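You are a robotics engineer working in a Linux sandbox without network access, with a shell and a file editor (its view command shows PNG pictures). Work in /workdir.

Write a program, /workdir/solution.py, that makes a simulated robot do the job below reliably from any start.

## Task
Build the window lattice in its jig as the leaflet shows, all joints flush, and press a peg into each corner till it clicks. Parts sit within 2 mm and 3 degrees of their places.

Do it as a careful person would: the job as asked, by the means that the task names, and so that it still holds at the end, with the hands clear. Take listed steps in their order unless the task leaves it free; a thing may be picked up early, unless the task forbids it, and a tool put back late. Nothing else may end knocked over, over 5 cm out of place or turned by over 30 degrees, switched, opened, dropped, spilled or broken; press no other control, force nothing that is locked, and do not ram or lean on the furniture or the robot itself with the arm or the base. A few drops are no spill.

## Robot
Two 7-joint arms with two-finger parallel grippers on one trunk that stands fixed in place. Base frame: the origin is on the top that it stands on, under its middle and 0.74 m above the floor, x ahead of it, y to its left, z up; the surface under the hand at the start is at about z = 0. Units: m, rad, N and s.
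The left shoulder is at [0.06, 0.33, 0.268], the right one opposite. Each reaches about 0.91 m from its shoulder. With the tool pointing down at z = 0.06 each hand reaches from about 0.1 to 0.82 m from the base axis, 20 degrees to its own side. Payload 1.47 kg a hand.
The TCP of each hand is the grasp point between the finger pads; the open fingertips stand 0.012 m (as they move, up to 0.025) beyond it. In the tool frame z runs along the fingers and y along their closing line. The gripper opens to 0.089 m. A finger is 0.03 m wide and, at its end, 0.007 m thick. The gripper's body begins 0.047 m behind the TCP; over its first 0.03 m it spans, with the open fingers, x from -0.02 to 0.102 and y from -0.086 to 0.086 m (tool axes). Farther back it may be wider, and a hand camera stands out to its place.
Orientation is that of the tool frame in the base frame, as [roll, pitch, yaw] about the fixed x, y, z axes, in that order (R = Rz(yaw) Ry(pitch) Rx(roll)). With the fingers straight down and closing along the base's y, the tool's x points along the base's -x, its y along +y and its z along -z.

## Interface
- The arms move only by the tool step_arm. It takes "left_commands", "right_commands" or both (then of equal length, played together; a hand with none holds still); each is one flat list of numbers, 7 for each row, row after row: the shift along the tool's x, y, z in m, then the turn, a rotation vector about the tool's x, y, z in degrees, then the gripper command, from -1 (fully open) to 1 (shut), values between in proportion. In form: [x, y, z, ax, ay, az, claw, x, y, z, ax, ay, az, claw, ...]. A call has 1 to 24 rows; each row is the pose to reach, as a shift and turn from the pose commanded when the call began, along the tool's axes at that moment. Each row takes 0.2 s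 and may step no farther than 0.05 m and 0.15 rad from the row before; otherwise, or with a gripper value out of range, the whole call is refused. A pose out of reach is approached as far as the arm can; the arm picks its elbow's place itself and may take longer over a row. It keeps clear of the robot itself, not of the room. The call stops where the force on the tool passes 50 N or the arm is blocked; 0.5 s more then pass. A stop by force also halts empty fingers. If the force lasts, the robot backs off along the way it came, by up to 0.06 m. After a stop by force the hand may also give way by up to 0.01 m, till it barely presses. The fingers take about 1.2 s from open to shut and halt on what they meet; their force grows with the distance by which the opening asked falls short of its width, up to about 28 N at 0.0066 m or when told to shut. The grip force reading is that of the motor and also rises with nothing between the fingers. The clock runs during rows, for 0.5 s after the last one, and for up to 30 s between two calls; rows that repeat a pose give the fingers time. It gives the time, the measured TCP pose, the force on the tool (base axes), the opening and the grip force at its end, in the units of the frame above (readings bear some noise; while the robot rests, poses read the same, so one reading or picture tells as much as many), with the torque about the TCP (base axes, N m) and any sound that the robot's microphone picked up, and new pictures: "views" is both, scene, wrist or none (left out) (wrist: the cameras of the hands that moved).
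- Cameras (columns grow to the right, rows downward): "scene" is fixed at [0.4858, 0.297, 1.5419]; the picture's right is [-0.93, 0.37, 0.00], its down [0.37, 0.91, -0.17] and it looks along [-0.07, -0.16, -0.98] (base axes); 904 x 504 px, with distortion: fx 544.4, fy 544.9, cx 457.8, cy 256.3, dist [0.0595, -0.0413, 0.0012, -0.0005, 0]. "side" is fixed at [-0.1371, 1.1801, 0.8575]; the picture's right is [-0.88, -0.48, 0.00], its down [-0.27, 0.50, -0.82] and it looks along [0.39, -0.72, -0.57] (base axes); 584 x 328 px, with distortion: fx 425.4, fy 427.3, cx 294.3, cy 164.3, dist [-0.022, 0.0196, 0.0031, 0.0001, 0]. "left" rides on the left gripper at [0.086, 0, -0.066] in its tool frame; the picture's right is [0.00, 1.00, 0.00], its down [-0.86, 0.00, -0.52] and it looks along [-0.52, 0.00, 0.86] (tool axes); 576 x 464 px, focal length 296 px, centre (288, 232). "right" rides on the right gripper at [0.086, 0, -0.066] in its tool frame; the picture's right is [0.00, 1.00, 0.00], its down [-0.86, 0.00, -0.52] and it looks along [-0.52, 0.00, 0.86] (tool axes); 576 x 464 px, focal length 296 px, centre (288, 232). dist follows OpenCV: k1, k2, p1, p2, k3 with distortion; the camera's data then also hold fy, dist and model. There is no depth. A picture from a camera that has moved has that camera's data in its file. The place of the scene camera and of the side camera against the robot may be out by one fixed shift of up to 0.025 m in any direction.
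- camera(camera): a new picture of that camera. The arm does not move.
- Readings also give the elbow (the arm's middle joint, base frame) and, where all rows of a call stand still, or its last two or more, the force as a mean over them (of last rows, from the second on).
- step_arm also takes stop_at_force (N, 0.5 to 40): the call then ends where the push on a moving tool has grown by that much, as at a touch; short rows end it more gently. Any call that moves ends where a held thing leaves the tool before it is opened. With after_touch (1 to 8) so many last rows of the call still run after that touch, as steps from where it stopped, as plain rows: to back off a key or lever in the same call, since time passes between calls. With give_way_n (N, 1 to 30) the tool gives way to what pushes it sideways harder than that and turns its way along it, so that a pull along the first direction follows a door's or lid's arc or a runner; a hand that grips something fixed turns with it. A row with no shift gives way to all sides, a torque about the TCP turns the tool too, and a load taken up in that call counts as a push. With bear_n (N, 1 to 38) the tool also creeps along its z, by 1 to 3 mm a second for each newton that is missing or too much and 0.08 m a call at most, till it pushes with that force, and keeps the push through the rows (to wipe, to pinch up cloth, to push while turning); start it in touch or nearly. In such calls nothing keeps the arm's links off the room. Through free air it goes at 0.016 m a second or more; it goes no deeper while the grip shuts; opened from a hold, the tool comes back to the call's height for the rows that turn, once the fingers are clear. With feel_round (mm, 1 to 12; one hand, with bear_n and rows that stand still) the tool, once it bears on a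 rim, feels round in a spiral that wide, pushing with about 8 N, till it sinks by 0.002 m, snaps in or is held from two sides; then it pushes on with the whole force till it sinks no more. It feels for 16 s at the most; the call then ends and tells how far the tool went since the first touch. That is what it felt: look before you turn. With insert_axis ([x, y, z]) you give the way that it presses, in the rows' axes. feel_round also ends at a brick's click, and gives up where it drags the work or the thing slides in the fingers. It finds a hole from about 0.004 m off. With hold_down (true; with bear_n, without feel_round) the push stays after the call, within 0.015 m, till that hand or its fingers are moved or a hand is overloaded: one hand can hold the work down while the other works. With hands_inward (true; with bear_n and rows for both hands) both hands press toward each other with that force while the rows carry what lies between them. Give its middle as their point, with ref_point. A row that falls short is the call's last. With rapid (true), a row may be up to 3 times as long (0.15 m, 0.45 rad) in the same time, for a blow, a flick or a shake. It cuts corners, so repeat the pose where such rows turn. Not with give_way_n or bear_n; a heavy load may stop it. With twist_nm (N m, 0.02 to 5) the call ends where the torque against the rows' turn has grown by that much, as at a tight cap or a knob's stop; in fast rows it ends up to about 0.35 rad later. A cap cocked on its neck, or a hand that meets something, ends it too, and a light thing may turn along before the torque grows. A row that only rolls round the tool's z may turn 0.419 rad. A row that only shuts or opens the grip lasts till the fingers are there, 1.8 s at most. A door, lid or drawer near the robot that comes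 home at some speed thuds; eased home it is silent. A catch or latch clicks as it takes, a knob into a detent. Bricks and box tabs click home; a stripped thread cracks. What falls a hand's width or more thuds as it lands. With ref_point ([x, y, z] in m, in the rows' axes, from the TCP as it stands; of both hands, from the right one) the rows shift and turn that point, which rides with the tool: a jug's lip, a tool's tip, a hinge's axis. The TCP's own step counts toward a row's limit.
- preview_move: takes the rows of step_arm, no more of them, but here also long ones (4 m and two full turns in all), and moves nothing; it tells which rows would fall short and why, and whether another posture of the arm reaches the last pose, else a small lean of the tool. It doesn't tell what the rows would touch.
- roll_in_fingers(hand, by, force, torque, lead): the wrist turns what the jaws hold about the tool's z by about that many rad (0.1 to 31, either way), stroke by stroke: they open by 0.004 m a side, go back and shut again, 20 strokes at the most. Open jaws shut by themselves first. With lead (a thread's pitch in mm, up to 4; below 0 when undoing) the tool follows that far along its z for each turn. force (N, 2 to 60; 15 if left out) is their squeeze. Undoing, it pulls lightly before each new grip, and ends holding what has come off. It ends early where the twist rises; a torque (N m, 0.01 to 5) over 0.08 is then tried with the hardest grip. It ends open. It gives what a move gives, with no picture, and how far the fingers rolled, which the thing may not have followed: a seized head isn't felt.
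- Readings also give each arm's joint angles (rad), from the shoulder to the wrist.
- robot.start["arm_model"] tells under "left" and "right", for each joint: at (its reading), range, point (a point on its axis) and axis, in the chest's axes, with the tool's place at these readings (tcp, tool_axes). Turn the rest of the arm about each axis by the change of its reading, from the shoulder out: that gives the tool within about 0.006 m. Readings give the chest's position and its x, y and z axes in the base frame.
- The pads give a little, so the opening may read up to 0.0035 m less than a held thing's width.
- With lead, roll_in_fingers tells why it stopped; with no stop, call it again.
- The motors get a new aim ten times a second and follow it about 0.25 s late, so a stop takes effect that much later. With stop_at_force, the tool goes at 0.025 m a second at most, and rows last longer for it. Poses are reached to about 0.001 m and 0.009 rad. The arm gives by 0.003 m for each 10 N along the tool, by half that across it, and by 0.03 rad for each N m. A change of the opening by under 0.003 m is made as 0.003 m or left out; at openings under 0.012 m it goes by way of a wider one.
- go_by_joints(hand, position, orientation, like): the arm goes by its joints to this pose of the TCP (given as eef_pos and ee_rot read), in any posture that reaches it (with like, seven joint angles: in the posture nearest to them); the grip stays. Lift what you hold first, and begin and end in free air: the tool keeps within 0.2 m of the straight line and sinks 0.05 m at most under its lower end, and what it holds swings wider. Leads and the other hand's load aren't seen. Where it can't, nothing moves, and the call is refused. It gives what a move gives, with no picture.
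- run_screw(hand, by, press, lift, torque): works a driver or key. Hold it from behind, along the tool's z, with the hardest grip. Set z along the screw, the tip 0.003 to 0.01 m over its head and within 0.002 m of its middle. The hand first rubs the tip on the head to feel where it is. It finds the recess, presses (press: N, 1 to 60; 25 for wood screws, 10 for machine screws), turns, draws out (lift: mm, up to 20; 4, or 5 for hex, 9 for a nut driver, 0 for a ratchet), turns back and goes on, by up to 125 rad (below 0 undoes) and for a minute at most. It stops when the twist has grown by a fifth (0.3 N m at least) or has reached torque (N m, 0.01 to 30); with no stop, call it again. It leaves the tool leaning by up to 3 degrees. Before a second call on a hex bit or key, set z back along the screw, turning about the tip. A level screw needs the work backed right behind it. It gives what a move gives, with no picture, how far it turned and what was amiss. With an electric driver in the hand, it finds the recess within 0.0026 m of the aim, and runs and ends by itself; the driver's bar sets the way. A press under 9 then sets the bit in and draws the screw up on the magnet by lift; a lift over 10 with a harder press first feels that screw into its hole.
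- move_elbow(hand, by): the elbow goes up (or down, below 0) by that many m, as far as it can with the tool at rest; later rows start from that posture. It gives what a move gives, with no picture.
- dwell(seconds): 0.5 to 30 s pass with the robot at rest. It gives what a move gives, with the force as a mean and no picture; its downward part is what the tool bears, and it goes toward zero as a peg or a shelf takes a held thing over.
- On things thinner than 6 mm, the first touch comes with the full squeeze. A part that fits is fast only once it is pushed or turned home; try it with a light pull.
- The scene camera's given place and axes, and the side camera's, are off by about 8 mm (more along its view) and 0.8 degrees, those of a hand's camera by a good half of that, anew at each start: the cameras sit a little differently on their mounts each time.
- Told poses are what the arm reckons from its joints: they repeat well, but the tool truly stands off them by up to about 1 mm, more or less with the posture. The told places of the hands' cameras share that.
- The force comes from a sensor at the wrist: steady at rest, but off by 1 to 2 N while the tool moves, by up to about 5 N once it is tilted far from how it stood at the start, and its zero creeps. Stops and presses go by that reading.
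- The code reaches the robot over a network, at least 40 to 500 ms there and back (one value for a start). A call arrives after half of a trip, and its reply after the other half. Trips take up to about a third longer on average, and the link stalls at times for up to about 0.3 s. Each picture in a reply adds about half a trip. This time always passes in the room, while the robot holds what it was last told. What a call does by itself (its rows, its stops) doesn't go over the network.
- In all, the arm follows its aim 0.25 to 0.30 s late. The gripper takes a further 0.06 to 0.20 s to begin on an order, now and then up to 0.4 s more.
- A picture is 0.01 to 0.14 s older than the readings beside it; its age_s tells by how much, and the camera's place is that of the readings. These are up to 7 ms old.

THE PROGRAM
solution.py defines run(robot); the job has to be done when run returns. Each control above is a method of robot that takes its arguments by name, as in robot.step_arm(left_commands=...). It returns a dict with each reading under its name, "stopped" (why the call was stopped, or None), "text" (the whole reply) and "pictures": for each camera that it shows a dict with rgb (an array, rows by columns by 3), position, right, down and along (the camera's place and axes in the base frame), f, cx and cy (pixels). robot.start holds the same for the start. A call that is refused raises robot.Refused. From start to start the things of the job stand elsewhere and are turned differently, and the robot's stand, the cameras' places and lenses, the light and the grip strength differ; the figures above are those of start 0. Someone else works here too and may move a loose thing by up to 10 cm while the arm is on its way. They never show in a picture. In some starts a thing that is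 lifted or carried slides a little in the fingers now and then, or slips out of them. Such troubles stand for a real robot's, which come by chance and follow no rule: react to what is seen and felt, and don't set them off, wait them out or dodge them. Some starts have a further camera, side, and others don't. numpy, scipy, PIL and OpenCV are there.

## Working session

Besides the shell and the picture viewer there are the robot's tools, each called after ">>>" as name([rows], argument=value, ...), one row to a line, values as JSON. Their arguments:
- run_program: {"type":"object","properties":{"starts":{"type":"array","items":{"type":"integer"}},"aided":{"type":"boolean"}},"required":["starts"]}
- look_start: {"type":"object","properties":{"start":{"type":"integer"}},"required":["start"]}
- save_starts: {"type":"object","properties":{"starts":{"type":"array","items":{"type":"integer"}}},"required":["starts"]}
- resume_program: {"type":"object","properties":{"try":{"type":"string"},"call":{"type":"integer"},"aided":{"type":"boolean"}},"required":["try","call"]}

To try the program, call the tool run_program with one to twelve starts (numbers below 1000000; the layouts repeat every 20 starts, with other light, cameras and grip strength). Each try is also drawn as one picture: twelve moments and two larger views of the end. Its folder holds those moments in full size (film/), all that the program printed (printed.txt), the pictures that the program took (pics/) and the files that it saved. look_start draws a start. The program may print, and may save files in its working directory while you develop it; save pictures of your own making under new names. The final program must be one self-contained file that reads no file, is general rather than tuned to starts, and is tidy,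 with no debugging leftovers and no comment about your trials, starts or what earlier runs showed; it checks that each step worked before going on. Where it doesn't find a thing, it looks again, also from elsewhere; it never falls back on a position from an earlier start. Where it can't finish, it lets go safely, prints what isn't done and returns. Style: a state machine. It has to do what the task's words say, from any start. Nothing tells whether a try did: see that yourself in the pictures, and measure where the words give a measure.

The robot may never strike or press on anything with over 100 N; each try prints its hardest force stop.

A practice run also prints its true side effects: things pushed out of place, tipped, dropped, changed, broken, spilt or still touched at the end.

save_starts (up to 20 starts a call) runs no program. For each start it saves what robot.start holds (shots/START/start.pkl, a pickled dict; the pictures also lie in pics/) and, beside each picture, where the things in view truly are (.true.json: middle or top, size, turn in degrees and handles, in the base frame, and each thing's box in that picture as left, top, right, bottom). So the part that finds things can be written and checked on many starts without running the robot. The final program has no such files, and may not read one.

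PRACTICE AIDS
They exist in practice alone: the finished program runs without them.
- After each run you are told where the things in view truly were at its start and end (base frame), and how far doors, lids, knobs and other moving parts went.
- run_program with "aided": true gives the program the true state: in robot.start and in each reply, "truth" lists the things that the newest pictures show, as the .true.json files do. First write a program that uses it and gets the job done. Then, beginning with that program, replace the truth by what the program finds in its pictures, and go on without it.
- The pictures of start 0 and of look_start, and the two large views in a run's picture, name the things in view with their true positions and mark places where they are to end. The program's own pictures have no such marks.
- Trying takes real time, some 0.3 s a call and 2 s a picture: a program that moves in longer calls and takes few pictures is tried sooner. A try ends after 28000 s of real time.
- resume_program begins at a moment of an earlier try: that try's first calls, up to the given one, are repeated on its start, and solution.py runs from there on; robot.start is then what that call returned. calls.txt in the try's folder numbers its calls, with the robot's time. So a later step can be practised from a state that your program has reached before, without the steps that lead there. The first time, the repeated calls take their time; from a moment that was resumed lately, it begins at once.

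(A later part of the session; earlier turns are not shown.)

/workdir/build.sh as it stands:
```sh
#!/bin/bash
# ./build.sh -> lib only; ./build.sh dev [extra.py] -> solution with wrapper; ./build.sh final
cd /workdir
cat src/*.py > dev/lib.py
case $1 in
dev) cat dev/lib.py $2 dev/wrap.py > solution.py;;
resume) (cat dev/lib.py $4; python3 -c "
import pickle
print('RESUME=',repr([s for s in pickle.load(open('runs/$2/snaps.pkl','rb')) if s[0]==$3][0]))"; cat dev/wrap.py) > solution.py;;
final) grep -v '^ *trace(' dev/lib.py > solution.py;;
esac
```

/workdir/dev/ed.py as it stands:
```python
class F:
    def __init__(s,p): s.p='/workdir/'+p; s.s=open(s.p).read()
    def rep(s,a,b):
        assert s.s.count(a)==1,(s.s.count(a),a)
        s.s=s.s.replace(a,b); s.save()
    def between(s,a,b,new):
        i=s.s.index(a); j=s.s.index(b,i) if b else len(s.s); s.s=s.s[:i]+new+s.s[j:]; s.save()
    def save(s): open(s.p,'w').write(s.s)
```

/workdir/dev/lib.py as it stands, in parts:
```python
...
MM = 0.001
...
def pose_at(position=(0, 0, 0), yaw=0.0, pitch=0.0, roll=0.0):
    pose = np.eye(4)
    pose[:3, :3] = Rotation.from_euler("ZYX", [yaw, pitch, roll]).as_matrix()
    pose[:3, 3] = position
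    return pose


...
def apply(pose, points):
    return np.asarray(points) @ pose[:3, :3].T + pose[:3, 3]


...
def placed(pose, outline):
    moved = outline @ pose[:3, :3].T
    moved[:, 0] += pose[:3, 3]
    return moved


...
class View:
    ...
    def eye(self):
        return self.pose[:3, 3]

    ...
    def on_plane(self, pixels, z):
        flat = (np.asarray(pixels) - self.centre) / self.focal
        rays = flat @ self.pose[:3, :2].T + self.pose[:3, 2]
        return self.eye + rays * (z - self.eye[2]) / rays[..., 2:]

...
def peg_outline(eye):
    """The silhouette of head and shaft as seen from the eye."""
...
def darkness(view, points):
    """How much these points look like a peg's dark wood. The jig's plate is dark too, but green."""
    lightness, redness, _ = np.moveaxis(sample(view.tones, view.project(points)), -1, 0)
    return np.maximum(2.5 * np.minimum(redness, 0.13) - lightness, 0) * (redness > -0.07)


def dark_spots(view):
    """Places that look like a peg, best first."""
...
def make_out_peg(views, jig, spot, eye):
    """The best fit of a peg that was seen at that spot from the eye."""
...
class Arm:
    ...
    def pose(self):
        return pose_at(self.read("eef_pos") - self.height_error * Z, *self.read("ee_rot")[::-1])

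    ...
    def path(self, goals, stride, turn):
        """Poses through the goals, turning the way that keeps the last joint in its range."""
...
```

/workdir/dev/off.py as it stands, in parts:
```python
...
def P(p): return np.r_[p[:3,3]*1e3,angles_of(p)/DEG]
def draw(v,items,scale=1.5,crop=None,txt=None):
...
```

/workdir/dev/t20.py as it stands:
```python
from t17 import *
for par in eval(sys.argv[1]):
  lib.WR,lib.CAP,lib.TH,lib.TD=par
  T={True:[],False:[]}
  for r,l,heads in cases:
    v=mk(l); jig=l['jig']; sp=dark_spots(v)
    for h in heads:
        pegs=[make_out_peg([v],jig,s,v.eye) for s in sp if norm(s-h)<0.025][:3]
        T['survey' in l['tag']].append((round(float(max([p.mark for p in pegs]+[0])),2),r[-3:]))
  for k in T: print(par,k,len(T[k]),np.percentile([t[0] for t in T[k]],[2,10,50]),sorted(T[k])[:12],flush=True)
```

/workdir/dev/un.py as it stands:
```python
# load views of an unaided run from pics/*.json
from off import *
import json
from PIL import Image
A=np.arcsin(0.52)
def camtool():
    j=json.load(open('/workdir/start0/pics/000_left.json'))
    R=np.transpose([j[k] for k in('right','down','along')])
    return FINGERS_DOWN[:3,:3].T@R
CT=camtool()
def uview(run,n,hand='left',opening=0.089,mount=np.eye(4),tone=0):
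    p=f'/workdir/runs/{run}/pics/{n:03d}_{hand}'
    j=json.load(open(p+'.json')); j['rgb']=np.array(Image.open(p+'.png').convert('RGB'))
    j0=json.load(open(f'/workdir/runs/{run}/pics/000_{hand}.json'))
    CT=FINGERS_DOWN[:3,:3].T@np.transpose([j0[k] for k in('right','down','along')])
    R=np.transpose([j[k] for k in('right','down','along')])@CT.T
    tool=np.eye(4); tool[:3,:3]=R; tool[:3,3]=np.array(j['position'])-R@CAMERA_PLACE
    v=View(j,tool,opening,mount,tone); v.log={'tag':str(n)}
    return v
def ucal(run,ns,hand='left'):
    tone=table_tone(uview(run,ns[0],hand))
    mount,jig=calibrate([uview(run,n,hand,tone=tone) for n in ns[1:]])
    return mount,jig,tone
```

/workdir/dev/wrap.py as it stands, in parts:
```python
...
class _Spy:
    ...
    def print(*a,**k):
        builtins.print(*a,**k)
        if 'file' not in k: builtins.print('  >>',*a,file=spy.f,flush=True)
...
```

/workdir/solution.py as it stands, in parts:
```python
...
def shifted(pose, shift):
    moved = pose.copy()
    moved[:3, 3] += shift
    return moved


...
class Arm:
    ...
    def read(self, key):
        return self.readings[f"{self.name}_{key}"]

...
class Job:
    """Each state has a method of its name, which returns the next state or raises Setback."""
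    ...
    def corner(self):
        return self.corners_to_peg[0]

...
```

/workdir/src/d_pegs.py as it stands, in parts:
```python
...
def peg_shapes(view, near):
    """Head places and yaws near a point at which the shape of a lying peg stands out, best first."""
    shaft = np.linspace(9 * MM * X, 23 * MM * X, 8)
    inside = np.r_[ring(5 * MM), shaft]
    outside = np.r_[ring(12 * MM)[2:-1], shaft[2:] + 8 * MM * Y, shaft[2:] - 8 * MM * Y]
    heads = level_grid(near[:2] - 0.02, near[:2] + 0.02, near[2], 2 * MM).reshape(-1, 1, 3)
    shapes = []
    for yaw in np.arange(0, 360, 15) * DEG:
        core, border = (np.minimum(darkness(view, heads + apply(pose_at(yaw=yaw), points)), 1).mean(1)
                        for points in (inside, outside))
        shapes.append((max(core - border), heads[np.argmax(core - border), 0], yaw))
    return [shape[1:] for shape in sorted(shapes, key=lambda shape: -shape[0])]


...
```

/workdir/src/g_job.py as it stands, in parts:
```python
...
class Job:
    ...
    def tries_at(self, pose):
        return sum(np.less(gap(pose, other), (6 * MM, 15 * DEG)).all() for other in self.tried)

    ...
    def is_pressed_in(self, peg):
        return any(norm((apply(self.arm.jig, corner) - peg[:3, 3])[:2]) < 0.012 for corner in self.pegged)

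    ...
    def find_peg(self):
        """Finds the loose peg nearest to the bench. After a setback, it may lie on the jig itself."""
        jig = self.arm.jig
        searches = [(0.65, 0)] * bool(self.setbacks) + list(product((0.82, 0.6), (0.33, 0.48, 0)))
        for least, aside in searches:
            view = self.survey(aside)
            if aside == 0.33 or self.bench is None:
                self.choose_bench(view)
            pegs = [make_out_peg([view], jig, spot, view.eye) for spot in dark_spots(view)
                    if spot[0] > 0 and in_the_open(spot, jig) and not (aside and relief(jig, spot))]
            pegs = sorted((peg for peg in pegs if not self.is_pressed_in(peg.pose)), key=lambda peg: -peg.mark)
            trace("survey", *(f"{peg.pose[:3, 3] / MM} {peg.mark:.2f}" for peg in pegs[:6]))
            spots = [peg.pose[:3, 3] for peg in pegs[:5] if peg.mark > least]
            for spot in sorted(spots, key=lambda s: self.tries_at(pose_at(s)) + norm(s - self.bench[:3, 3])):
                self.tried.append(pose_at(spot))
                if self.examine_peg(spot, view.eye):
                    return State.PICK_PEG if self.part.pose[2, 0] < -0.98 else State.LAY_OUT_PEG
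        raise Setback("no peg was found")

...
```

View /tmp/a.png

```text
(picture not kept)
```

```bash
cd /workdir/dev; cat > t29.py <<'E'
from un import *
R='024_start128'
mount,jig,tone=ucal(R,[45,50,54,59,63])
ns=sorted(int(os.path.basename(f).split('_')[0]) for f in glob.glob(f'/workdir/runs/{R}/pics/*_left.json'))
T=np.array([.262,.194,.042]); ims=[]
prev=None
for n in [n for n in ns if 740<n]:
    v=uview(R,n,mount=mount,tone=tone)
    if v.eye[2]<0.3 and norm(v.on_plane(v.centre,0)[:2]-T[:2])<0.06:
        if prev is None: prev=v; continue
        vs=[prev,v]; prev=None
        leads=[(T,T+Z)]+[(s,v.eye) for s in dark_spots(v) if norm((s-T)[:2])<0.03]
        for l in leads[:4]:
            p=make_out_peg(vs,jig,*l); print(n,np.round(l[0]*1e3),P(p.pose),round(p.mark,2))
        p=make_out_peg(vs,jig,*leads[0])
        for w in vs:
            pts,_,inw=placed(p.pose,peg_outline(apply(inv(p.pose),w.eye))).transpose(1,0,2)
            i,o=darkness(w,pts+2*MM*inw),darkness(w,pts-2.5*MM*inw)
            ims.append(draw(w,[(pts,(i>.35)&(i>o+.2))],4,(T,200)))
        print(i,o,sep='\n')
        break
Image.fromarray(np.hstack(ims[:4])).save('/tmp/a.png')
E
timeout 400 python3 t29.py
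```

```text
900 [262. 194.  42.] [262.15 194.54  41.52   9.14 -89.94 -44.11] 0.62
900 [250. 208.   8.] [265.84 178.8   43.    89.53  12.98   0.01] 0.53
900 [266. 208.   8.] [264.21 194.22  51.95 -22.62  89.97 -12.16] 0.47
900 [262. 180.   8.] [261.46 194.59  42.   151.88  -0.02  -0.  ] 0.41
[1.35 1.1  1.09 1.11 1.09 1.08 1.05 1.05 1.01 1.23 1.08 0.86 1.34 1.53 1.08 1.28 1.33 1.35 1.32 1.38 1.33 1.27 1.36 0.73 0.53 0.62 1.01]
[0.5  0.71 0.76 0.98 1.04 0.74 0.69 0.74 0.8  0.72 1.09 0.89 1.31 1.1  0.91 0.77 0.97 1.02 1.04 0.82 0.99 0.96 0.62 0.56 0.45 0.38 0.37]
```

View /tmp/a.png

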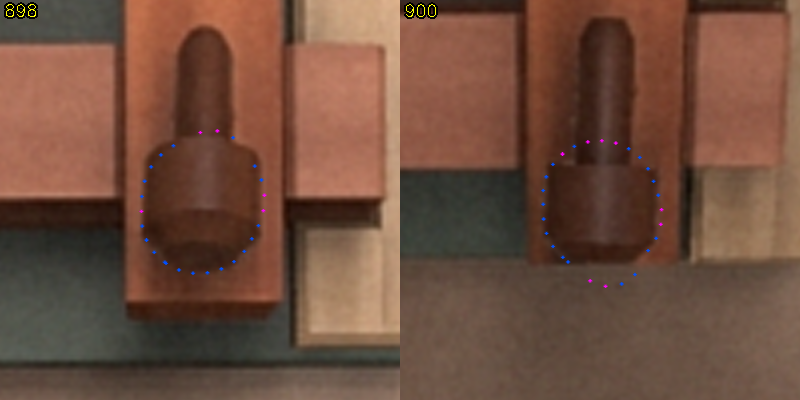

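```bash
cd /workdir/dev; cat t14.py t17.py | head -60; sed -i 's/np.minimum(darkness(view, heads + apply(pose_at(yaw=yaw), points)), 1)/np.minimum(darkness(view, heads + apply(pose_at(yaw=yaw), points)), CAP)/' ../src/d_pegs.py; sed -i 's/^R=/lib.CAP=float(sys.argv[1]); R=/' t29.py; for c in 1.4 2 5; do echo cap $c; timeout 100 python3 t29.py $c | head -4; done
```

```text
from off import *
for s,i in ((88,342),(88,325),(83,278),(90,300)):
    v=load(f'../runs/022_start{s}')[i]; jig=v.log['jig']
    sp=dark_spots(v)
    print(s,len(sp))
    for t in v.log['truth']:
        if t['name']=='corner peg':
            c=np.array(t['centre']); d=norm(v.project(sp)-v.project(c),axis=1); k=d.argmin()
            p=make_out_peg([v],jig,sp[k],v.eye)
            print('  ',apply(inv(jig),c)*1e3,'spot',k,round(d[k],1),P(inv(jig)@p.pose)[:5],round(p.mark,2),'tones',sample(v.tones,v.project(sp[k:k+1]))[0])
from off import *
def mk(l):
    t=l['told']; v=View(dict(rgb=l['pic']['rgb'],f=l['focal'],cx=288,cy=232,right=t[:3,0],down=t[:3,1],along=t[:3,2],position=t[:3,3]),l['tool'],l['opening'],l['mount'],l.get('tone',0)); v.log=l; return v
cases=pickle.load(open('/tmp/pegcases.pkl','rb'))
def spots(view,wr,inner,outer,cap,win,blur):
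    pitch, radius = 2 * MM, view.eye[2]
    middle = view.on_plane(view.centre, 0)[:2]
    grid = level_grid(middle - radius, middle + radius, HEAD_RADIUS, pitch)
    L,R,_=np.moveaxis(sample(view.tones, view.project(grid)), -1, 0)
    dark = np.where(view.sees(grid), np.minimum((wr*R-L)*(R>-0.07), cap), 0.2)
    def around(distance):
        steps = np.round(np.array(rim((0, 0, 0), distance / pitch))[:, 0, :2]).astype(int)
        return np.sort([np.roll(dark, step, (0, 1)) for step in steps], axis=0)
    c=np.minimum(dark if not blur else cv2.blur(dark,(blur,blur)), around(5 * MM)[inner])
    score = cv2.GaussianBlur(c - around(15 * MM)[outer], (0, 0), 0.7)
    tops = (score > 0.1) & (score == cv2.dilate(score, np.ones((win, win), np.uint8)))
    o=np.argsort(-score[tops]); return grid[tops][o],score[tops][o]
if __name__=='__main__':
  for par in eval(sys.argv[1]):
    D=[];K=[];S=[];N=[]
    for r,v,heads in cases:
        if 'survey' not in v.log['tag']: continue
        sp,sc=spots(v,*par); N.append(len(sp))
        for h in heads:
            d=norm(sp-h,axis=1); k=d.argmin(); D.append(d[k]); K.append(k); S.append(sc[k])
    D=np.array(D)*1e3;K=np.array(K);S=np.array(S); ok=D<6
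    print(par,len(D),'miss',(~ok).sum(),'d>4',(D>4).sum(),'rank max',K[ok].max(),'mean',K[ok].mean().round(1),'score',np.percentile(S[ok],[0,2,10,50]),'n',np.mean(N).round(),flush=True)
cap 1.4
900 [262. 194.  42.] [262.05 194.    43.   -91.9   13.02   0.  ] 0.88
900 [250. 208.   8.] [262.05 194.    43.   -91.9   13.02   0.  ] 0.88
900 [266. 208.   8.] [262.05 194.    43.   -91.89  13.02   0.  ] 0.88
900 [262. 180.   8.] [262.06 194.    43.   -91.9   13.03   0.  ] 0.88
cap 2
900 [262. 194.  42.] [262.05 194.    43.   -91.9   13.02   0.  ] 0.88
900 [250. 208.   8.] [262.05 194.    43.   -91.9   13.02   0.  ] 0.88
900 [266. 208.   8.] [262.05 194.    43.   -91.89  13.02   0.  ] 0.88
900 [262. 180.   8.] [262.06 194.    43.   -91.9   13.03   0.  ] 0.88
cap 5
900 [262. 194.  42.] [262.05 194.    43.   -91.9   13.02   0.  ] 0.88
900 [250. 208.   8.] [262.05 194.    43.   -91.9   13.02   0.  ] 0.88
900 [266. 208.   8.] [262.05 194.    43.   -91.89  13.02   0.  ] 0.88
900 [262. 180.   8.] [262.06 194.    43.   -91.9   13.03   0.  ] 0.88
```

```bash
cd /workdir/dev; nproc; sed -i 's/lib.WR,lib.CAP,lib.TH,lib.TD=par/lib.CAP=par/' t20.py; (timeout 560 python3 t20.py "[1]" > /tmp/o1 &) ; sleep 3; timeout 560 python3 t20.py "[1.5]" > /tmp/o2; sleep 5; cat /tmp/o1 /tmp/o2
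```

```text
2
1 True 375 [0.61 0.86 0.91] [(0.0, 't83'), (0.55, 't86'), (0.56, 't86'), (0.57, 't86'), (0.58, 't83'), (0.58, 't83'), (0.59, 't86'), (0.6, 't83'), (0.62, 't83'), (0.64, 't86'), (0.68, 't83'), (0.83, 't10')]
1 False 396 [0.85 0.91 0.95] [(0.48, '102'), (0.56, '102'), (0.72, '110'), (0.76, '102'), (0.83, 't15'), (0.85, '109'), (0.85, 't73'), (0.85, 't78'), (0.85, 't87'), (0.86, 't73'), (0.87, 't10'), (0.87, 't87')]
1.5 True 375 [0.62 0.86 0.91] [(0.0, 't83'), (0.53, 't83'), (0.55, 't86'), (0.56, 't86'), (0.57, 't86'), (0.59, 't86'), (0.6, 't83'), (0.62, 't83'), (0.62, 't83'), (0.64, 't86'), (0.68, 't83'), (0.83, '116')]
1.5 False 396 [0.85 0.91 0.95] [(0.69, 't78'), (0.72, 't73'), (0.76, 't78'), (0.77, '102'), (0.78, 't78'), (0.83, 't15'), (0.85, '109'), (0.85, 't73'), (0.85, 't87'), (0.86, 't10'), (0.86, 't73'), (0.87, 't87')]
```

```bash
cd /workdir/dev; cat > t28.py <<'E'
from un import *
R='024_start128'
mount,jig,tone=ucal(R,[45,50,54,59,63])
T=np.array([.262,.194,.042])
for lib.CAP in (1,1.5):
  for n in (748,767,794,812,832,880,919,939):
    v=uview(R,n,mount=mount,tone=tone)
    sp=dark_spots(v)
    pegs=[make_out_peg([v],jig,s,v.eye) for s in sp if norm((s-T)[:2])<.04]
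    p=max(pegs,key=lambda p:p.mark); print(lib.CAP,n,np.round(P(p.pose)[:5]),round(p.mark,2))
E
timeout 200 python3 t28.py; for c in 1 1.5; do sed "s/^for s,i/lib.CAP=$c\nfor s,i/" t14.py > t14b.py; timeout 150 python3 t14b.py | cut -c1-110; done
```

```text
1 748 [259. 178.  42.   5. -90.] 0.61
1 767 [270. 195.  42. -40. -90.] 0.57
1 794 [270. 195.  42. -54. -90.] 0.61
1 812 [271. 195.  43. 167.  13.] 0.6
1 832 [272. 195.  42. -39. -90.] 0.61
1 880 [272. 195.  42. -38. -90.] 0.63
1 919 [262. 194.  42. -90.   0.] 0.61
1 939 [259. 196.  42.  -8.   0.] 0.54
1.5 748 [271. 194.  43. -94.  13.] 0.63
1.5 767 [271. 194.  43. -89.  13.] 0.62
1.5 794 [270. 195.  42. -54. -90.] 0.61
1.5 812 [271. 195.  43. 167.  13.] 0.6
1.5 832 [272. 195.  42. -39. -90.] 0.61
1.5 880 [272. 195.  42. -38. -90.] 0.63
1.5 919 [ 266.  194.   42. -100.    0.] 0.5
1.5 939 [259. 196.  42.  -8.   0.] 0.54
88 60
   [-111.43  -66.93   42.04] spot 33 7.3 [-102.9   -58.07   43.03  -72.98   13.05] 0.59 tones [-0.57  0.3   0.
   [-113.46 -108.92   31.01] spot 32 2.1 [-110.65 -108.21   41.83   -4.24  -89.92] 0.64 tones [-0.66  0.17  0.
   [104.62  46.98  41.9 ] spot 28 7.4 [102.51  38.77  42.9   86.04  12.97] 0.67 tones [-0.64  0.28  0.07]
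   [ 110.54 -109.02   30.8 ] spot 34 3.4 [ 112.07 -108.73   41.7   -37.47  -89.9 ] 0.71 tones [-0.62  0.16  0.
88 60
   [-111.43  -66.93   42.04] spot 34 8.3 [-105.18  -59.3    42.04  -88.76    0.04] 0.62 tones [-0.82  0.32  0.
   [-113.46 -108.92   31.01] spot 33 3.2 [-110.71 -108.44   41.88  -31.87  -89.91] 0.64 tones [-0.8   0.21  0.
   [104.62  46.98  41.9 ] spot 26 6.7 [102.78  38.55  42.9   86.4   12.97] 0.63 tones [-0.79  0.28  0.05]
   [ 110.54 -109.02   30.8 ] spot 37 3.1 [ 109.08 -103.67   51.84  135.37   89.91] 0.72 tones [-0.63  0.17 -0.
83 60
   [163.84 138.99   8.06] spot 14 2.7 [164.48 130.12   8.06  94.83  -0.03] 0.81 tones [-0.61  0.11 -0.  ]
   [-262.31  216.16    8.11] spot 56 126.6 [-319.22   38.97    9.01 -107.89   13.02] 0.29 tones [-0.63 -0.03 -
   [ 112.33 -109.12   30.93] spot 33 2.8 [ 111.33 -109.     41.78  -17.78  -89.93] 0.73 tones [-0.48  0.27  0.
   [-88.74 -76.51  28.95] spot 27 5.1 [-96.52 -89.24  41.94  -5.2    0.01] 0.53 tones [-0.47 -0.01 -0.08]
90 60
   [172.6   17.13  14.91] spot 14 7.4 [ 162.78   19.16   17.88 -127.1    89.98] 0.84 tones [-0.72  0.15  0.  ]
   [-112.17 -110.36   31.02] spot 21 0.5 [-111.52 -109.09   41.9   -38.61  -89.97] 0.68 tones [-0.66  0.18  0.
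   [ 111.83 -109.98   30.92] spot 23 3.6 [ 111.88 -109.23   41.72  -23.9   -89.95] 0.71 tones [-0.45  0.26  0.
   [-82.23 -80.31  19.02] spot 0 4.4 [-83.49 -74.31  21.02 -80.28  13.01] 0.82 tones [-0.63  0.16 -0.  ]
88 60
   [-111.43  -66.93   42.04] spot 33 7.3 [-102.9   -58.07   43.03  -72.98   13.05] 0.59 tones [-0.57  0.3   0.
   [-113.46 -108.92   31.01] spot 32 2.1 [-110.65 -108.21   41.83   -4.24  -89.92] 0.64 tones [-0.66  0.17  0.
   [104.62  46.98  41.9 ] spot 28 7.4 [102.51  38.77  42.9   86.04  12.97] 0.67 tones [-0.64  0.28  0.07]
   [ 110.54 -109.02   30.8 ] spot 34 3.4 [ 112.07 -108.73   41.7   -37.47  -89.9 ] 0.71 tones [-0.62  0.16  0.
88 60
   [-111.43  -66.93   42.04] spot 34 8.3 [-100.63  -62.61   43.03 -105.1    13.03] 0.64 tones [-0.82  0.32  0.
   [-113.46 -108.92   31.01] spot 33 3.2 [-110.71 -108.44   41.88  -31.87  -89.91] 0.64 tones [-0.8   0.21  0.
   [104.62  46.98  41.9 ] spot 26 6.7 [102.78  38.55  42.9   86.4   12.97] 0.63 tones [-0.79  0.28  0.05]
   [ 110.54 -109.02   30.8 ] spot 37 3.1 [ 109.08 -103.67   51.84  135.37   89.91] 0.72 tones [-0.63  0.17 -0.
83 60
   [163.84 138.99   8.06] spot 14 2.7 [164.48 130.12   8.06  94.83  -0.03] 0.81 tones [-0.61  0.11 -0.  ]
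   [-262.31  216.16    8.11] spot 56 126.6 [-319.22   38.97    9.01 -107.89   13.02] 0.29 tones [-0.63 -0.03 -
   [ 112.33 -109.12   30.93] spot 33 2.8 [ 111.33 -109.     41.78  -17.78  -89.93] 0.73 tones [-0.48  0.27  0.
   [-88.74 -76.51  28.95] spot 27 5.1 [-96.52 -89.24  41.94  -5.2    0.01] 0.53 tones [-0.47 -0.01 -0.08]
90 60
   [172.6   17.13  14.91] spot 14 7.4 [166.9   17.37   7.91  -6.35   0.05] 0.85 tones [-0.72  0.15  0.  ]
   [-112.17 -110.36   31.02] spot 21 0.5 [-111.52 -109.09   41.9   -38.61  -89.97] 0.68 tones [-0.66  0.18  0.
   [ 111.83 -109.98   30.92] spot 23 3.6 [ 111.88 -109.23   41.72  -23.9   -89.95] 0.71 tones [-0.45  0.26  0.
   [-82.23 -80.31  19.02] spot 0 4.4 [-83.49 -74.31  21.02 -80.28  13.01] 0.82 tones [-0.63  0.16 -0.  ]
```

```bash
cd /workdir; python3 - <<'E'
import sys; sys.path.insert(0,'dev')
from ed import F
f=F('src/d_pegs.py')
f.rep("np.minimum(darkness(view, heads + apply(pose_at(yaw=yaw), points)), CAP)","np.tanh(darkness(view, heads + apply(pose_at(yaw=yaw), points)))")
f=F('src/g_job.py')
f.rep("""            pegs = sorted((peg for peg in pegs if not self.is_pressed_in(peg.pose)), key=lambda peg: -peg.mark)
""","""            pegs = [peg for peg in pegs if peg.mark > least - 0.015 * self.setbacks and not self.is_pressed_in(peg.pose)]
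            pegs.sort(key=lambda peg: 0.03 * self.tries_at(pose_at(peg.pose[:3, 3])) - peg.mark)
""")
f.rep("for peg in pegs[:5] if peg.mark > least]","for peg in pegs[:5]]")
E
cd dev; (timeout 500 python3 t20.py "[1]" > /tmp/o1 &) ; sleep 3; timeout 100 python3 t29.py 1 | head -4; while pgrep -f t20.py >/dev/null; do sleep 5; done; cat /tmp/o1
```

```text
900 [262. 194.  42.] [262.15 194.54  41.52   9.14 -89.94 -44.11] 0.62
900 [250. 208.   8.] [265.84 178.8   43.    89.53  12.98   0.01] 0.53
900 [266. 208.   8.] [264.21 194.22  51.95 -22.62  89.97 -12.16] 0.47
900 [262. 180.   8.] [261.46 194.59  42.   151.88  -0.02  -0.  ] 0.41
1 True 375 [0.62 0.86 0.91] [(0.0, 't83'), (0.53, 't83'), (0.55, 't86'), (0.57, 't86'), (0.59, 't86'), (0.6, 't83'), (0.6, 't86'), (0.62, 't83'), (0.62, 't83'), (0.64, 't86'), (0.68, 't83'), (0.83, '116')]
1 False 396 [0.86 0.91 0.95] [(0.56, '102'), (0.77, '102'), (0.83, '109'), (0.83, 't15'), (0.85, 't73'), (0.85, 't78'), (0.85, 't87'), (0.86, 't10'), (0.86, 't73'), (0.87, 't78'), (0.87, 't87'), (0.88, '102')]
```

```bash
cd /workdir; sed -i 's/np.tanh(darkness/np.log1p(darkness/' src/d_pegs.py; cd dev; (timeout 500 python3 t20.py "[1]" > /tmp/o1 &) ; sleep 3; timeout 100 python3 t29.py 1 | head -4; while pgrep -f "python3 t20.py" >/dev/null; do sleep 5; done; cat /tmp/o1
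```

```text
900 [262. 194.  42.] [262.05 194.    43.   -91.9   13.02   0.  ] 0.88
900 [250. 208.   8.] [262.05 194.    43.   -91.9   13.02   0.  ] 0.88
900 [266. 208.   8.] [265.84 178.05  43.    89.81  13.03  -0.01] 0.56
900 [262. 180.   8.] [265.88 179.05  43.    89.75  12.99   0.15] 0.53
1 True 375 [0.62 0.86 0.91] [(0.0, 't83'), (0.53, 't83'), (0.55, 't86'), (0.57, 't86'), (0.59, 't83'), (0.59, 't86'), (0.6, 't86'), (0.62, 't83'), (0.62, 't83'), (0.64, 't86'), (0.68, 't83'), (0.83, '116')]
1 False 396 [0.86 0.91 0.95] [(0.69, 't78'), (0.72, 't73'), (0.77, '102'), (0.83, 't15'), (0.85, 't73'), (0.85, 't87'), (0.86, '109'), (0.86, 't10'), (0.86, 't73'), (0.87, 't78'), (0.87, 't87'), (0.88, '102')]
```

```bash
cd /workdir; cat > dev/x_miss.py <<'E'

_set_peg=Job.set_peg; _refit=refit_jig; _missed=set()
def _sp(self):
    global refit_jig
    k=len(self.pegged)
    if k not in _missed:
        _missed.add(k)
        def off(*a):
            f=_refit(*a); f.pose=shifted(f.pose,-np.sign(self.corner[1])*0.011*Y); return f
        refit_jig=off
    try: return _set_peg(self)
    finally: refit_jig=_refit
Job.set_peg=_sp
E
./build.sh dev dev/x_miss.py; python3 -c "import ast;ast.parse(open('solution.py').read())"; awk 'length>120' src/*.py | grep -v "trace("
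```

```text
            pegs = [peg for peg in pegs if peg.mark > least - 0.015 * self.setbacks and not self.is_pressed_in(peg.pose)]
```

>>> run_program(starts=[128,123], aided=true)

```text
start 128: the program ran to its end; ended at 1743 s after 1030 calls; force stops 0; side effects: none; picture: runs/025_start128/film.png
truly, at the start (base frame, m): lattice stile middle [0.345, 0.249, 0.011], turned 3.0 degrees; lower lattice bar middle [0.447, 0.373, 0.011], turned 2.0 degrees; lower lattice bar middle [0.461, 0.578, 0.011], turned 165.0 degrees; lower lattice bar middle [0.209, 0.424, 0.011], turned 174.0 degrees; lattice stile middle [0.291, 0.311, 0.011], turned 177.0 degrees; lattice rail middle [0.355, -0.115, 0.011], turned 4.0 degrees; cross lattice bar middle [0.373, -0.229, 0.011], turned 0.0 degrees; cross lattice bar middle [0.369, -0.263, 0.011], turned 0.0 degrees; cross lattice bar middle [0.461, -0.304, 0.011], turned -180.0 degrees; cross lattice bar middle [0.459, -0.375, 0.011], turned -7.0 degrees; lattice rail middle [0.357, -0.182, 0.011], turned -2.0 degrees; corner peg middle [0.461, 0.43, 0.008], turned -151.0 degrees; corner peg middle [0.596, 0.432, 0.008], turned -46.0 degrees; corner peg middle [0.246, 0.56, 0.008], turned 55.0 degrees; corner peg middle [0.505, 0.307, 0.008], turned 32.0 degrees; leaflet middle [0.641, 0.106, 0.133], turned -88.0 degrees
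truly, at the end (base frame, m): lattice stile middle [0.373, -0.04, 0.023], turned 0.0 degrees; lower lattice bar middle [0.373, 0.016, 0.023], turned 0.0 degrees; lower lattice bar middle [0.373, 0.124, 0.023], turned 180.0 degrees; lower lattice bar middle [0.373, 0.07, 0.023], turned 180.0 degrees; lattice stile middle [0.373, 0.18, 0.023], turned 180.0 degrees; lattice rail middle [0.485, 0.07, 0.023], turned 90.0 degrees; cross lattice bar middle [0.439, 0.07, 0.023], turned 90.0 degrees; cross lattice bar middle [0.307, 0.07, 0.023], turned 90.0 degrees; cross lattice bar middle [0.395, 0.07, 0.023], turned -90.0 degrees; cross lattice bar middle [0.351, 0.07, 0.023], turned 90.0 degrees; lattice rail middle [0.261, 0.07, 0.023], turned 90.0 degrees; corner peg middle [0.261, -0.04, 0.031], turned -100.0 degrees; corner peg middle [0.485, 0.18, 0.031], turned -101.0 degrees; corner peg middle [0.261, 0.18, 0.031], turned -77.0 degrees; corner peg middle [0.485, -0.04, 0.031], turned -78.0 degrees; clamping wedge middle [0.286, -0.498, 0.046], turned -90.0 degrees
PICK_BAR: the rail is no longer where it was
SET_PEG: the peg didn't find its hole
SET_PEG: the peg didn't find its hole
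SET_PEG: the peg didn't find its hole
SET_PEG: the peg didn't find its hole
The lattice is built and pegged.

start 123: the program ran to its end; ended at 2732 s after 2082 calls; force stops 0; side effects: none; picture: runs/025_start123/film.png
truly, at the start (base frame, m): lattice stile middle [0.383, 0.155, 0.011], turned -5.0 degrees; lower lattice bar middle [0.398, 0.246, 0.011], turned 1.0 degrees; lower lattice bar middle [0.41, 0.292, 0.011], turned 178.0 degrees; lower lattice bar middle [0.415, 0.343, 0.011], turned -6.0 degrees; lattice stile middle [0.325, 0.208, 0.011], turned 0.0 degrees; lattice rail middle [0.357, -0.218, 0.011], turned 1.0 degrees; cross lattice bar middle [0.294, -0.328, 0.011], turned -1.0 degrees; cross lattice bar middle [0.365, -0.37, 0.011], turned 3.0 degrees; cross lattice bar middle [0.371, -0.409, 0.011], turned 1.0 degrees; cross lattice bar middle [0.393, -0.464, 0.011], turned 7.0 degrees; lattice rail middle [0.353, -0.271, 0.011], turned 0.0 degrees; corner peg middle [0.216, 0.365, 0.008], turned 128.0 degrees; corner peg middle [0.111, 0.186, 0.008], turned -66.0 degrees; corner peg middle [0.446, 0.505, 0.008], turned -69.0 degrees; corner peg middle [0.197, 0.416, 0.008], turned -26.0 degrees; leaflet middle [0.641, 0.007, 0.133], turned -91.0 degrees
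truly, at the end (base frame, m): lattice stile middle [0.373, -0.14, 0.023], turned 0.0 degrees; lower lattice bar middle [0.373, -0.084, 0.023], turned 0.0 degrees; lower lattice bar middle [0.373, -0.03, 0.023], turned 180.0 degrees; lower lattice bar middle [0.373, 0.024, 0.023], turned 0.0 degrees; lattice stile middle [0.373, 0.08, 0.023], turned 0.0 degrees; lattice rail middle [0.485, -0.03, 0.023], turned 90.0 degrees; cross lattice bar middle [0.439, -0.03, 0.023], turned 90.0 degrees; cross lattice bar middle [0.307, -0.03, 0.023], turned 90.0 degrees; cross lattice bar middle [0.395, -0.03, 0.023], turned 90.0 degrees; cross lattice bar middle [0.351, -0.03, 0.023], turned 90.0 degrees; lattice rail middle [0.261, -0.03, 0.023], turned 90.0 degrees; corner peg middle [0.485, -0.14, 0.031], turned -148.0 degrees; corner peg middle [0.541, 0.215, 0.008], turned 5.0 degrees; corner peg middle [0.261, -0.14, 0.031], turned -102.0 degrees; corner peg middle [0.485, 0.08, 0.031], turned 169.0 degrees; slat blank middle [0.286, -0.542, 0.066], turned -90.0 degrees
CARRY_BAR: the left hand didn't get there (stopped in row 11 (left hand): the held thing left the tool; the commanded pose is now the measured one)
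SET_PEG: the peg didn't find its hole
SET_PEG: the peg didn't find its hole
SET_PEG: the peg didn't find its hole
FIND_PEG: no peg was found
FIND_PEG: no peg was found
FIND_PEG: no peg was found
FIND_PEG: no peg was found
FIND_PEG: no peg was found
FIND_PEG: no peg was found
FIND_PEG: no peg was found
FIND_PEG: no peg was found
Not done: the peg at (-112, +110) mm
```

```bash
cd /workdir; grep -n "STATE\|>>\|\.\. survey\|\.\. peg\|\.\. check" runs/025_start123/trace.txt | awk '/FIND_PEG/{f=1} f' | cut -c1-260 | head -120
```

```text
616:  .. STATE FIND_PEG @451
621:  .. survey [221.32 356.45   9.  ] 0.93 [443.09 511.17   9.  ] 0.90 [108.9  192.22   9.  ] 0.87 [108.9  192.23   9.  ] 0.87 [193.4  415.41  17.95] 0.86
628:  .. peg [220.74 357.46   8.  ] [127.85   0.    -0.  ] 0.95
629:  .. STATE LAY_OUT_PEG @461
636:  .. check [ 0.31 -0.01 -0.48 -0.    0.21 -1.73] 1.0 0.94
645:  .. STATE CHECK_PEG @475
654:  .. peg [432.08 198.54   8.  ] [-90.34  -0.01  -0.  ] 0.95
655:  .. STATE PICK_PEG @483
662:  .. check [ 0.55  0.18 -0.1  -0.   -0.55 -0.9 ] 0.84 0.94
665:  .. STATE CARRY_PEG @491
670:  .. STATE SET_PEG @495
705:  >> SET_PEG: the peg didn't find its hole
706:  .. STATE RECOVER @521
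712:  .. STATE CHOOSE @524
713:  .. STATE FIND_PEG @524
719:  .. survey [430.42 198.49   8.  ] 0.92 [189.25 417.5    8.  ] 0.91 [439.65 386.98   8.  ] 0.67 [305.79 386.26   9.  ] 0.67
726:  .. peg [431.21 199.53   8.  ] [-90.71  -0.02  -0.  ] 0.96
727:  .. STATE LAY_OUT_PEG @535
734:  .. check [-0.6  -0.31 -0.33 -0.   -0.98 -6.54] 1.0 0.93
741:  .. STATE CHECK_PEG @547
750:  .. peg [432.4 199.2   8. ] [-90.28   0.01  -0.  ] 0.96
751:  .. STATE PICK_PEG @555
758:  .. check [ 0.34  0.3  -0.18  0.   -0.3   1.49] 1.0 0.94
761:  .. STATE CARRY_PEG @563
766:  .. STATE SET_PEG @567
775:  .. STATE PRESS_PEG @572
787:  .. STATE CHOOSE @581
788:  .. STATE FIND_PEG @581
795:  .. survey [109.03 192.3    9.  ] 0.90 [109.03 192.3    9.  ] 0.90 [189.62 418.     8.  ] 0.86 [443.08 511.3    8.  ] 0.85
802:  .. peg [443.04 512.63   8.  ] [-68.76   0.01   0.  ] 0.96
803:  .. STATE LAY_OUT_PEG @593
810:  .. check [ 0.19  0.43 -0.5  -0.    1.2  -0.68] 1.0 0.93
819:  .. STATE CHECK_PEG @607
828:  .. peg [431.99 199.29   8.  ] [-90.23  -0.    -0.  ] 0.95
829:  .. STATE PICK_PEG @615
836:  .. check [-0.01  0.13 -0.13 -0.   -0.07 -1.04] 1.0 0.94
841:  .. STATE CARRY_PEG @625
846:  .. STATE SET_PEG @629
882:  >> SET_PEG: the peg didn't find its hole
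883:  .. STATE RECOVER @656
889:  .. STATE CHOOSE @659
890:  .. STATE FIND_PEG @659
896:  .. survey [189.2 417.6   8. ] 0.88 [431.29 200.79   8.  ] 0.88 [321.36 387.11   8.  ] 0.67 [439.8 387.5   8. ] 0.67
903:  .. peg [440.71 391.42   7.98] [-164.18  -89.99  -50.37] 0.21
911:  .. peg [370.4  386.92   9.  ] [-2.5  13.    0.02] 0.24
919:  .. peg [189.23 419.38   8.  ] [-26.34  -0.01   0.  ] 0.96
920:  .. STATE LAY_OUT_PEG @684
927:  .. check [-0.38 -0.06 -0.5  -0.    0.03  0.51] 1.0 0.94
937:  .. STATE CHECK_PEG @699
946:  .. peg [432.2  202.04   8.  ] [-89.81   0.    -0.  ] 0.95
947:  .. STATE PICK_PEG @707
954:  .. check [ 0.32  0.01 -0.09 -0.   -0.18  0.11] 1.0 0.94
960:  .. STATE CARRY_PEG @718
965:  .. STATE SET_PEG @722
976:  .. STATE PRESS_PEG @729
990:  .. STATE CHOOSE @740
991:  .. STATE FIND_PEG @740
998:  .. survey [265.08 365.28   8.  ] 0.93 [108.98 192.23   9.  ] 0.88
1005:  .. peg [264.91 366.75   8.  ] [33.69 -0.03  0.  ] 0.95
1006:  .. STATE LAY_OUT_PEG @752
1013:  .. check [-0.25 -0.48 -0.64 -0.   -1.05  0.47] 0.98 0.93
1023:  .. STATE CHECK_PEG @767
1032:  .. peg [432.8  198.54   8.  ] [-90.   0.  -0.] 0.96
1033:  .. STATE PICK_PEG @775
1040:  .. check [ 0.19  0.4  -0.08  0.   -0.08 -0.97] 0.96 0.94
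1044:  .. STATE CARRY_PEG @784
1048:  .. STATE SET_PEG @787
1085:  >> SET_PEG: the peg didn't find its hole
1086:  .. STATE RECOVER @815
1092:  .. STATE CHOOSE @818
1093:  .. STATE FIND_PEG @818
1099:  .. survey [432.05 198.92   9.  ] 0.95 [305.67 386.6    9.  ] 0.68 [438.76 387.03   9.  ] 0.69 [105.95 193.28   9.  ] 0.65
1106:  .. peg [305.89 391.07   9.  ] [-14.5   12.99   0.11] 0.25
1116:  .. peg [107.69 194.28   8.  ] [-65.85   0.01  -0.  ] 0.96
1117:  .. STATE LAY_OUT_PEG @838
1124:  .. check [-0.11 -0.7  -0.64 -0.   -1.21 -4.44] 1.0 0.92
1134:  .. STATE CHECK_PEG @853
1143:  .. peg [429.76 199.91   8.  ] [-90.72  -0.02   0.  ] 0.96
1144:  .. STATE PICK_PEG @861
1151:  .. check [ 0.18  0.39 -0.04 -0.   -0.05 -6.42] 1.0 0.94
1157:  .. STATE CARRY_PEG @872
1161:  .. STATE SET_PEG @875
1171:  .. STATE PRESS_PEG @881
1186:  .. STATE CHOOSE @893
1187:  .. STATE FIND_PEG @893
1194:  .. survey
1199:  .. survey
1204:  .. survey
1209:  .. survey [293.48 590.28   9.  ] 0.70 [293.36 590.15   9.  ] 0.68 [202.41 590.14   9.  ] 0.68 [269.26 685.24   9.  ] 0.62 [182.   637.67   9.  ] 0.62 [215.07 591.15   8.  ] 0.60
1216:  .. peg [311.94 597.09   9.  ] [-167.56   12.99   -0.04] 0.4
1224:  .. peg [311.51 597.27   9.  ] [-166.34   12.99    0.3 ] 0.41
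1232:  .. peg [184.51 598.04   9.  ] [104.34  13.01   0.13] 0.48
1240:  .. peg [185.83 649.46   8.  ] [12.23 -0.01 -0.  ] 0.36
1248:  .. peg [250.9 697.3   9. ] [42.33 13.    0.21] 0.16
1254:  .. survey [311.14 594.89   8.  ] 0.66
1261:  .. peg [310.33 596.84   8.  ] [-168.99    0.02   -0.  ] 0.42
1267:  .. survey [474.63  71.93  65.01] 0.77 [305.48 386.33   9.  ] 0.71 [438.82 386.59   9.  ] 0.67 [  3.19 -11.27   8.  ] 0.63
1274:  .. peg [484.08  79.95  39.39] [130.47 -89.99 -38.35] 0.82
1286:  .. peg [ 11.75 -14.84   8.  ] [11.4  -0.02  0.  ] 0.33
1294:  .. peg [424.13 381.73   8.  ] [15.41  0.02 -0.  ] 0.23
1302:  .. peg [305.   390.51   8.  ] [-11.65   0.01   0.  ] 0.24
1303:  >> FIND_PEG: no peg was found
1304:  .. STATE RECOVER @992
1310:  .. STATE CHOOSE @995
1311:  .. STATE FIND_PEG @995
1316:  .. survey [426.52 384.8    9.  ] 0.67 [439.54 386.37   9.  ] 0.70 [305.65 386.6    9.  ] 0.67
1323:  .. peg [393.36 387.75   9.  ] [-5.06 12.98 -0.1 ] 0.25
1331:  .. peg [424.14 382.07   8.  ] [13.96  0.01 -0.  ] 0.25
1339:  .. peg [305.18 386.68   8.  ] [-0.65  0.    0.  ] 0.25
1345:  .. survey
1350:  .. survey
1355:  .. survey
1360:  .. survey [310.88 592.71   9.  ] 0.65 [282.19 590.17   9.  ] 0.61
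1367:  .. peg [282.77 571.24   8.  ] [-169.01    0.02   -0.  ] 0.41
1375:  .. peg [310.58 597.44   9.  ] [-165.22   13.02    0.44] 0.46
1381:  .. survey [184.03 596.4    8.  ] 0.69 [310.26 595.04   9.  ] 0.66 [310.76 595.     8.  ] 0.65
1388:  .. peg [186.32 597.14   9.  ] [-13.51  12.97  -0.15] 0.34
1396:  .. peg [310.04 596.67   9.  ] [-167.51   12.98   -0.04] 0.46
1404:  .. peg [310.22 596.81   9.  ] [-167.36   12.98    0.09] 0.42
1410:  .. survey [305.63 386.24   9.  ] 0.69 [ 423.89 -131.18   42.  ] 0.59 [ 424.03 -131.07   42.  ] 0.59 [380.48  68.96  42.  ] 0.59 [438.87 386.26   9.  ] 0.66
```

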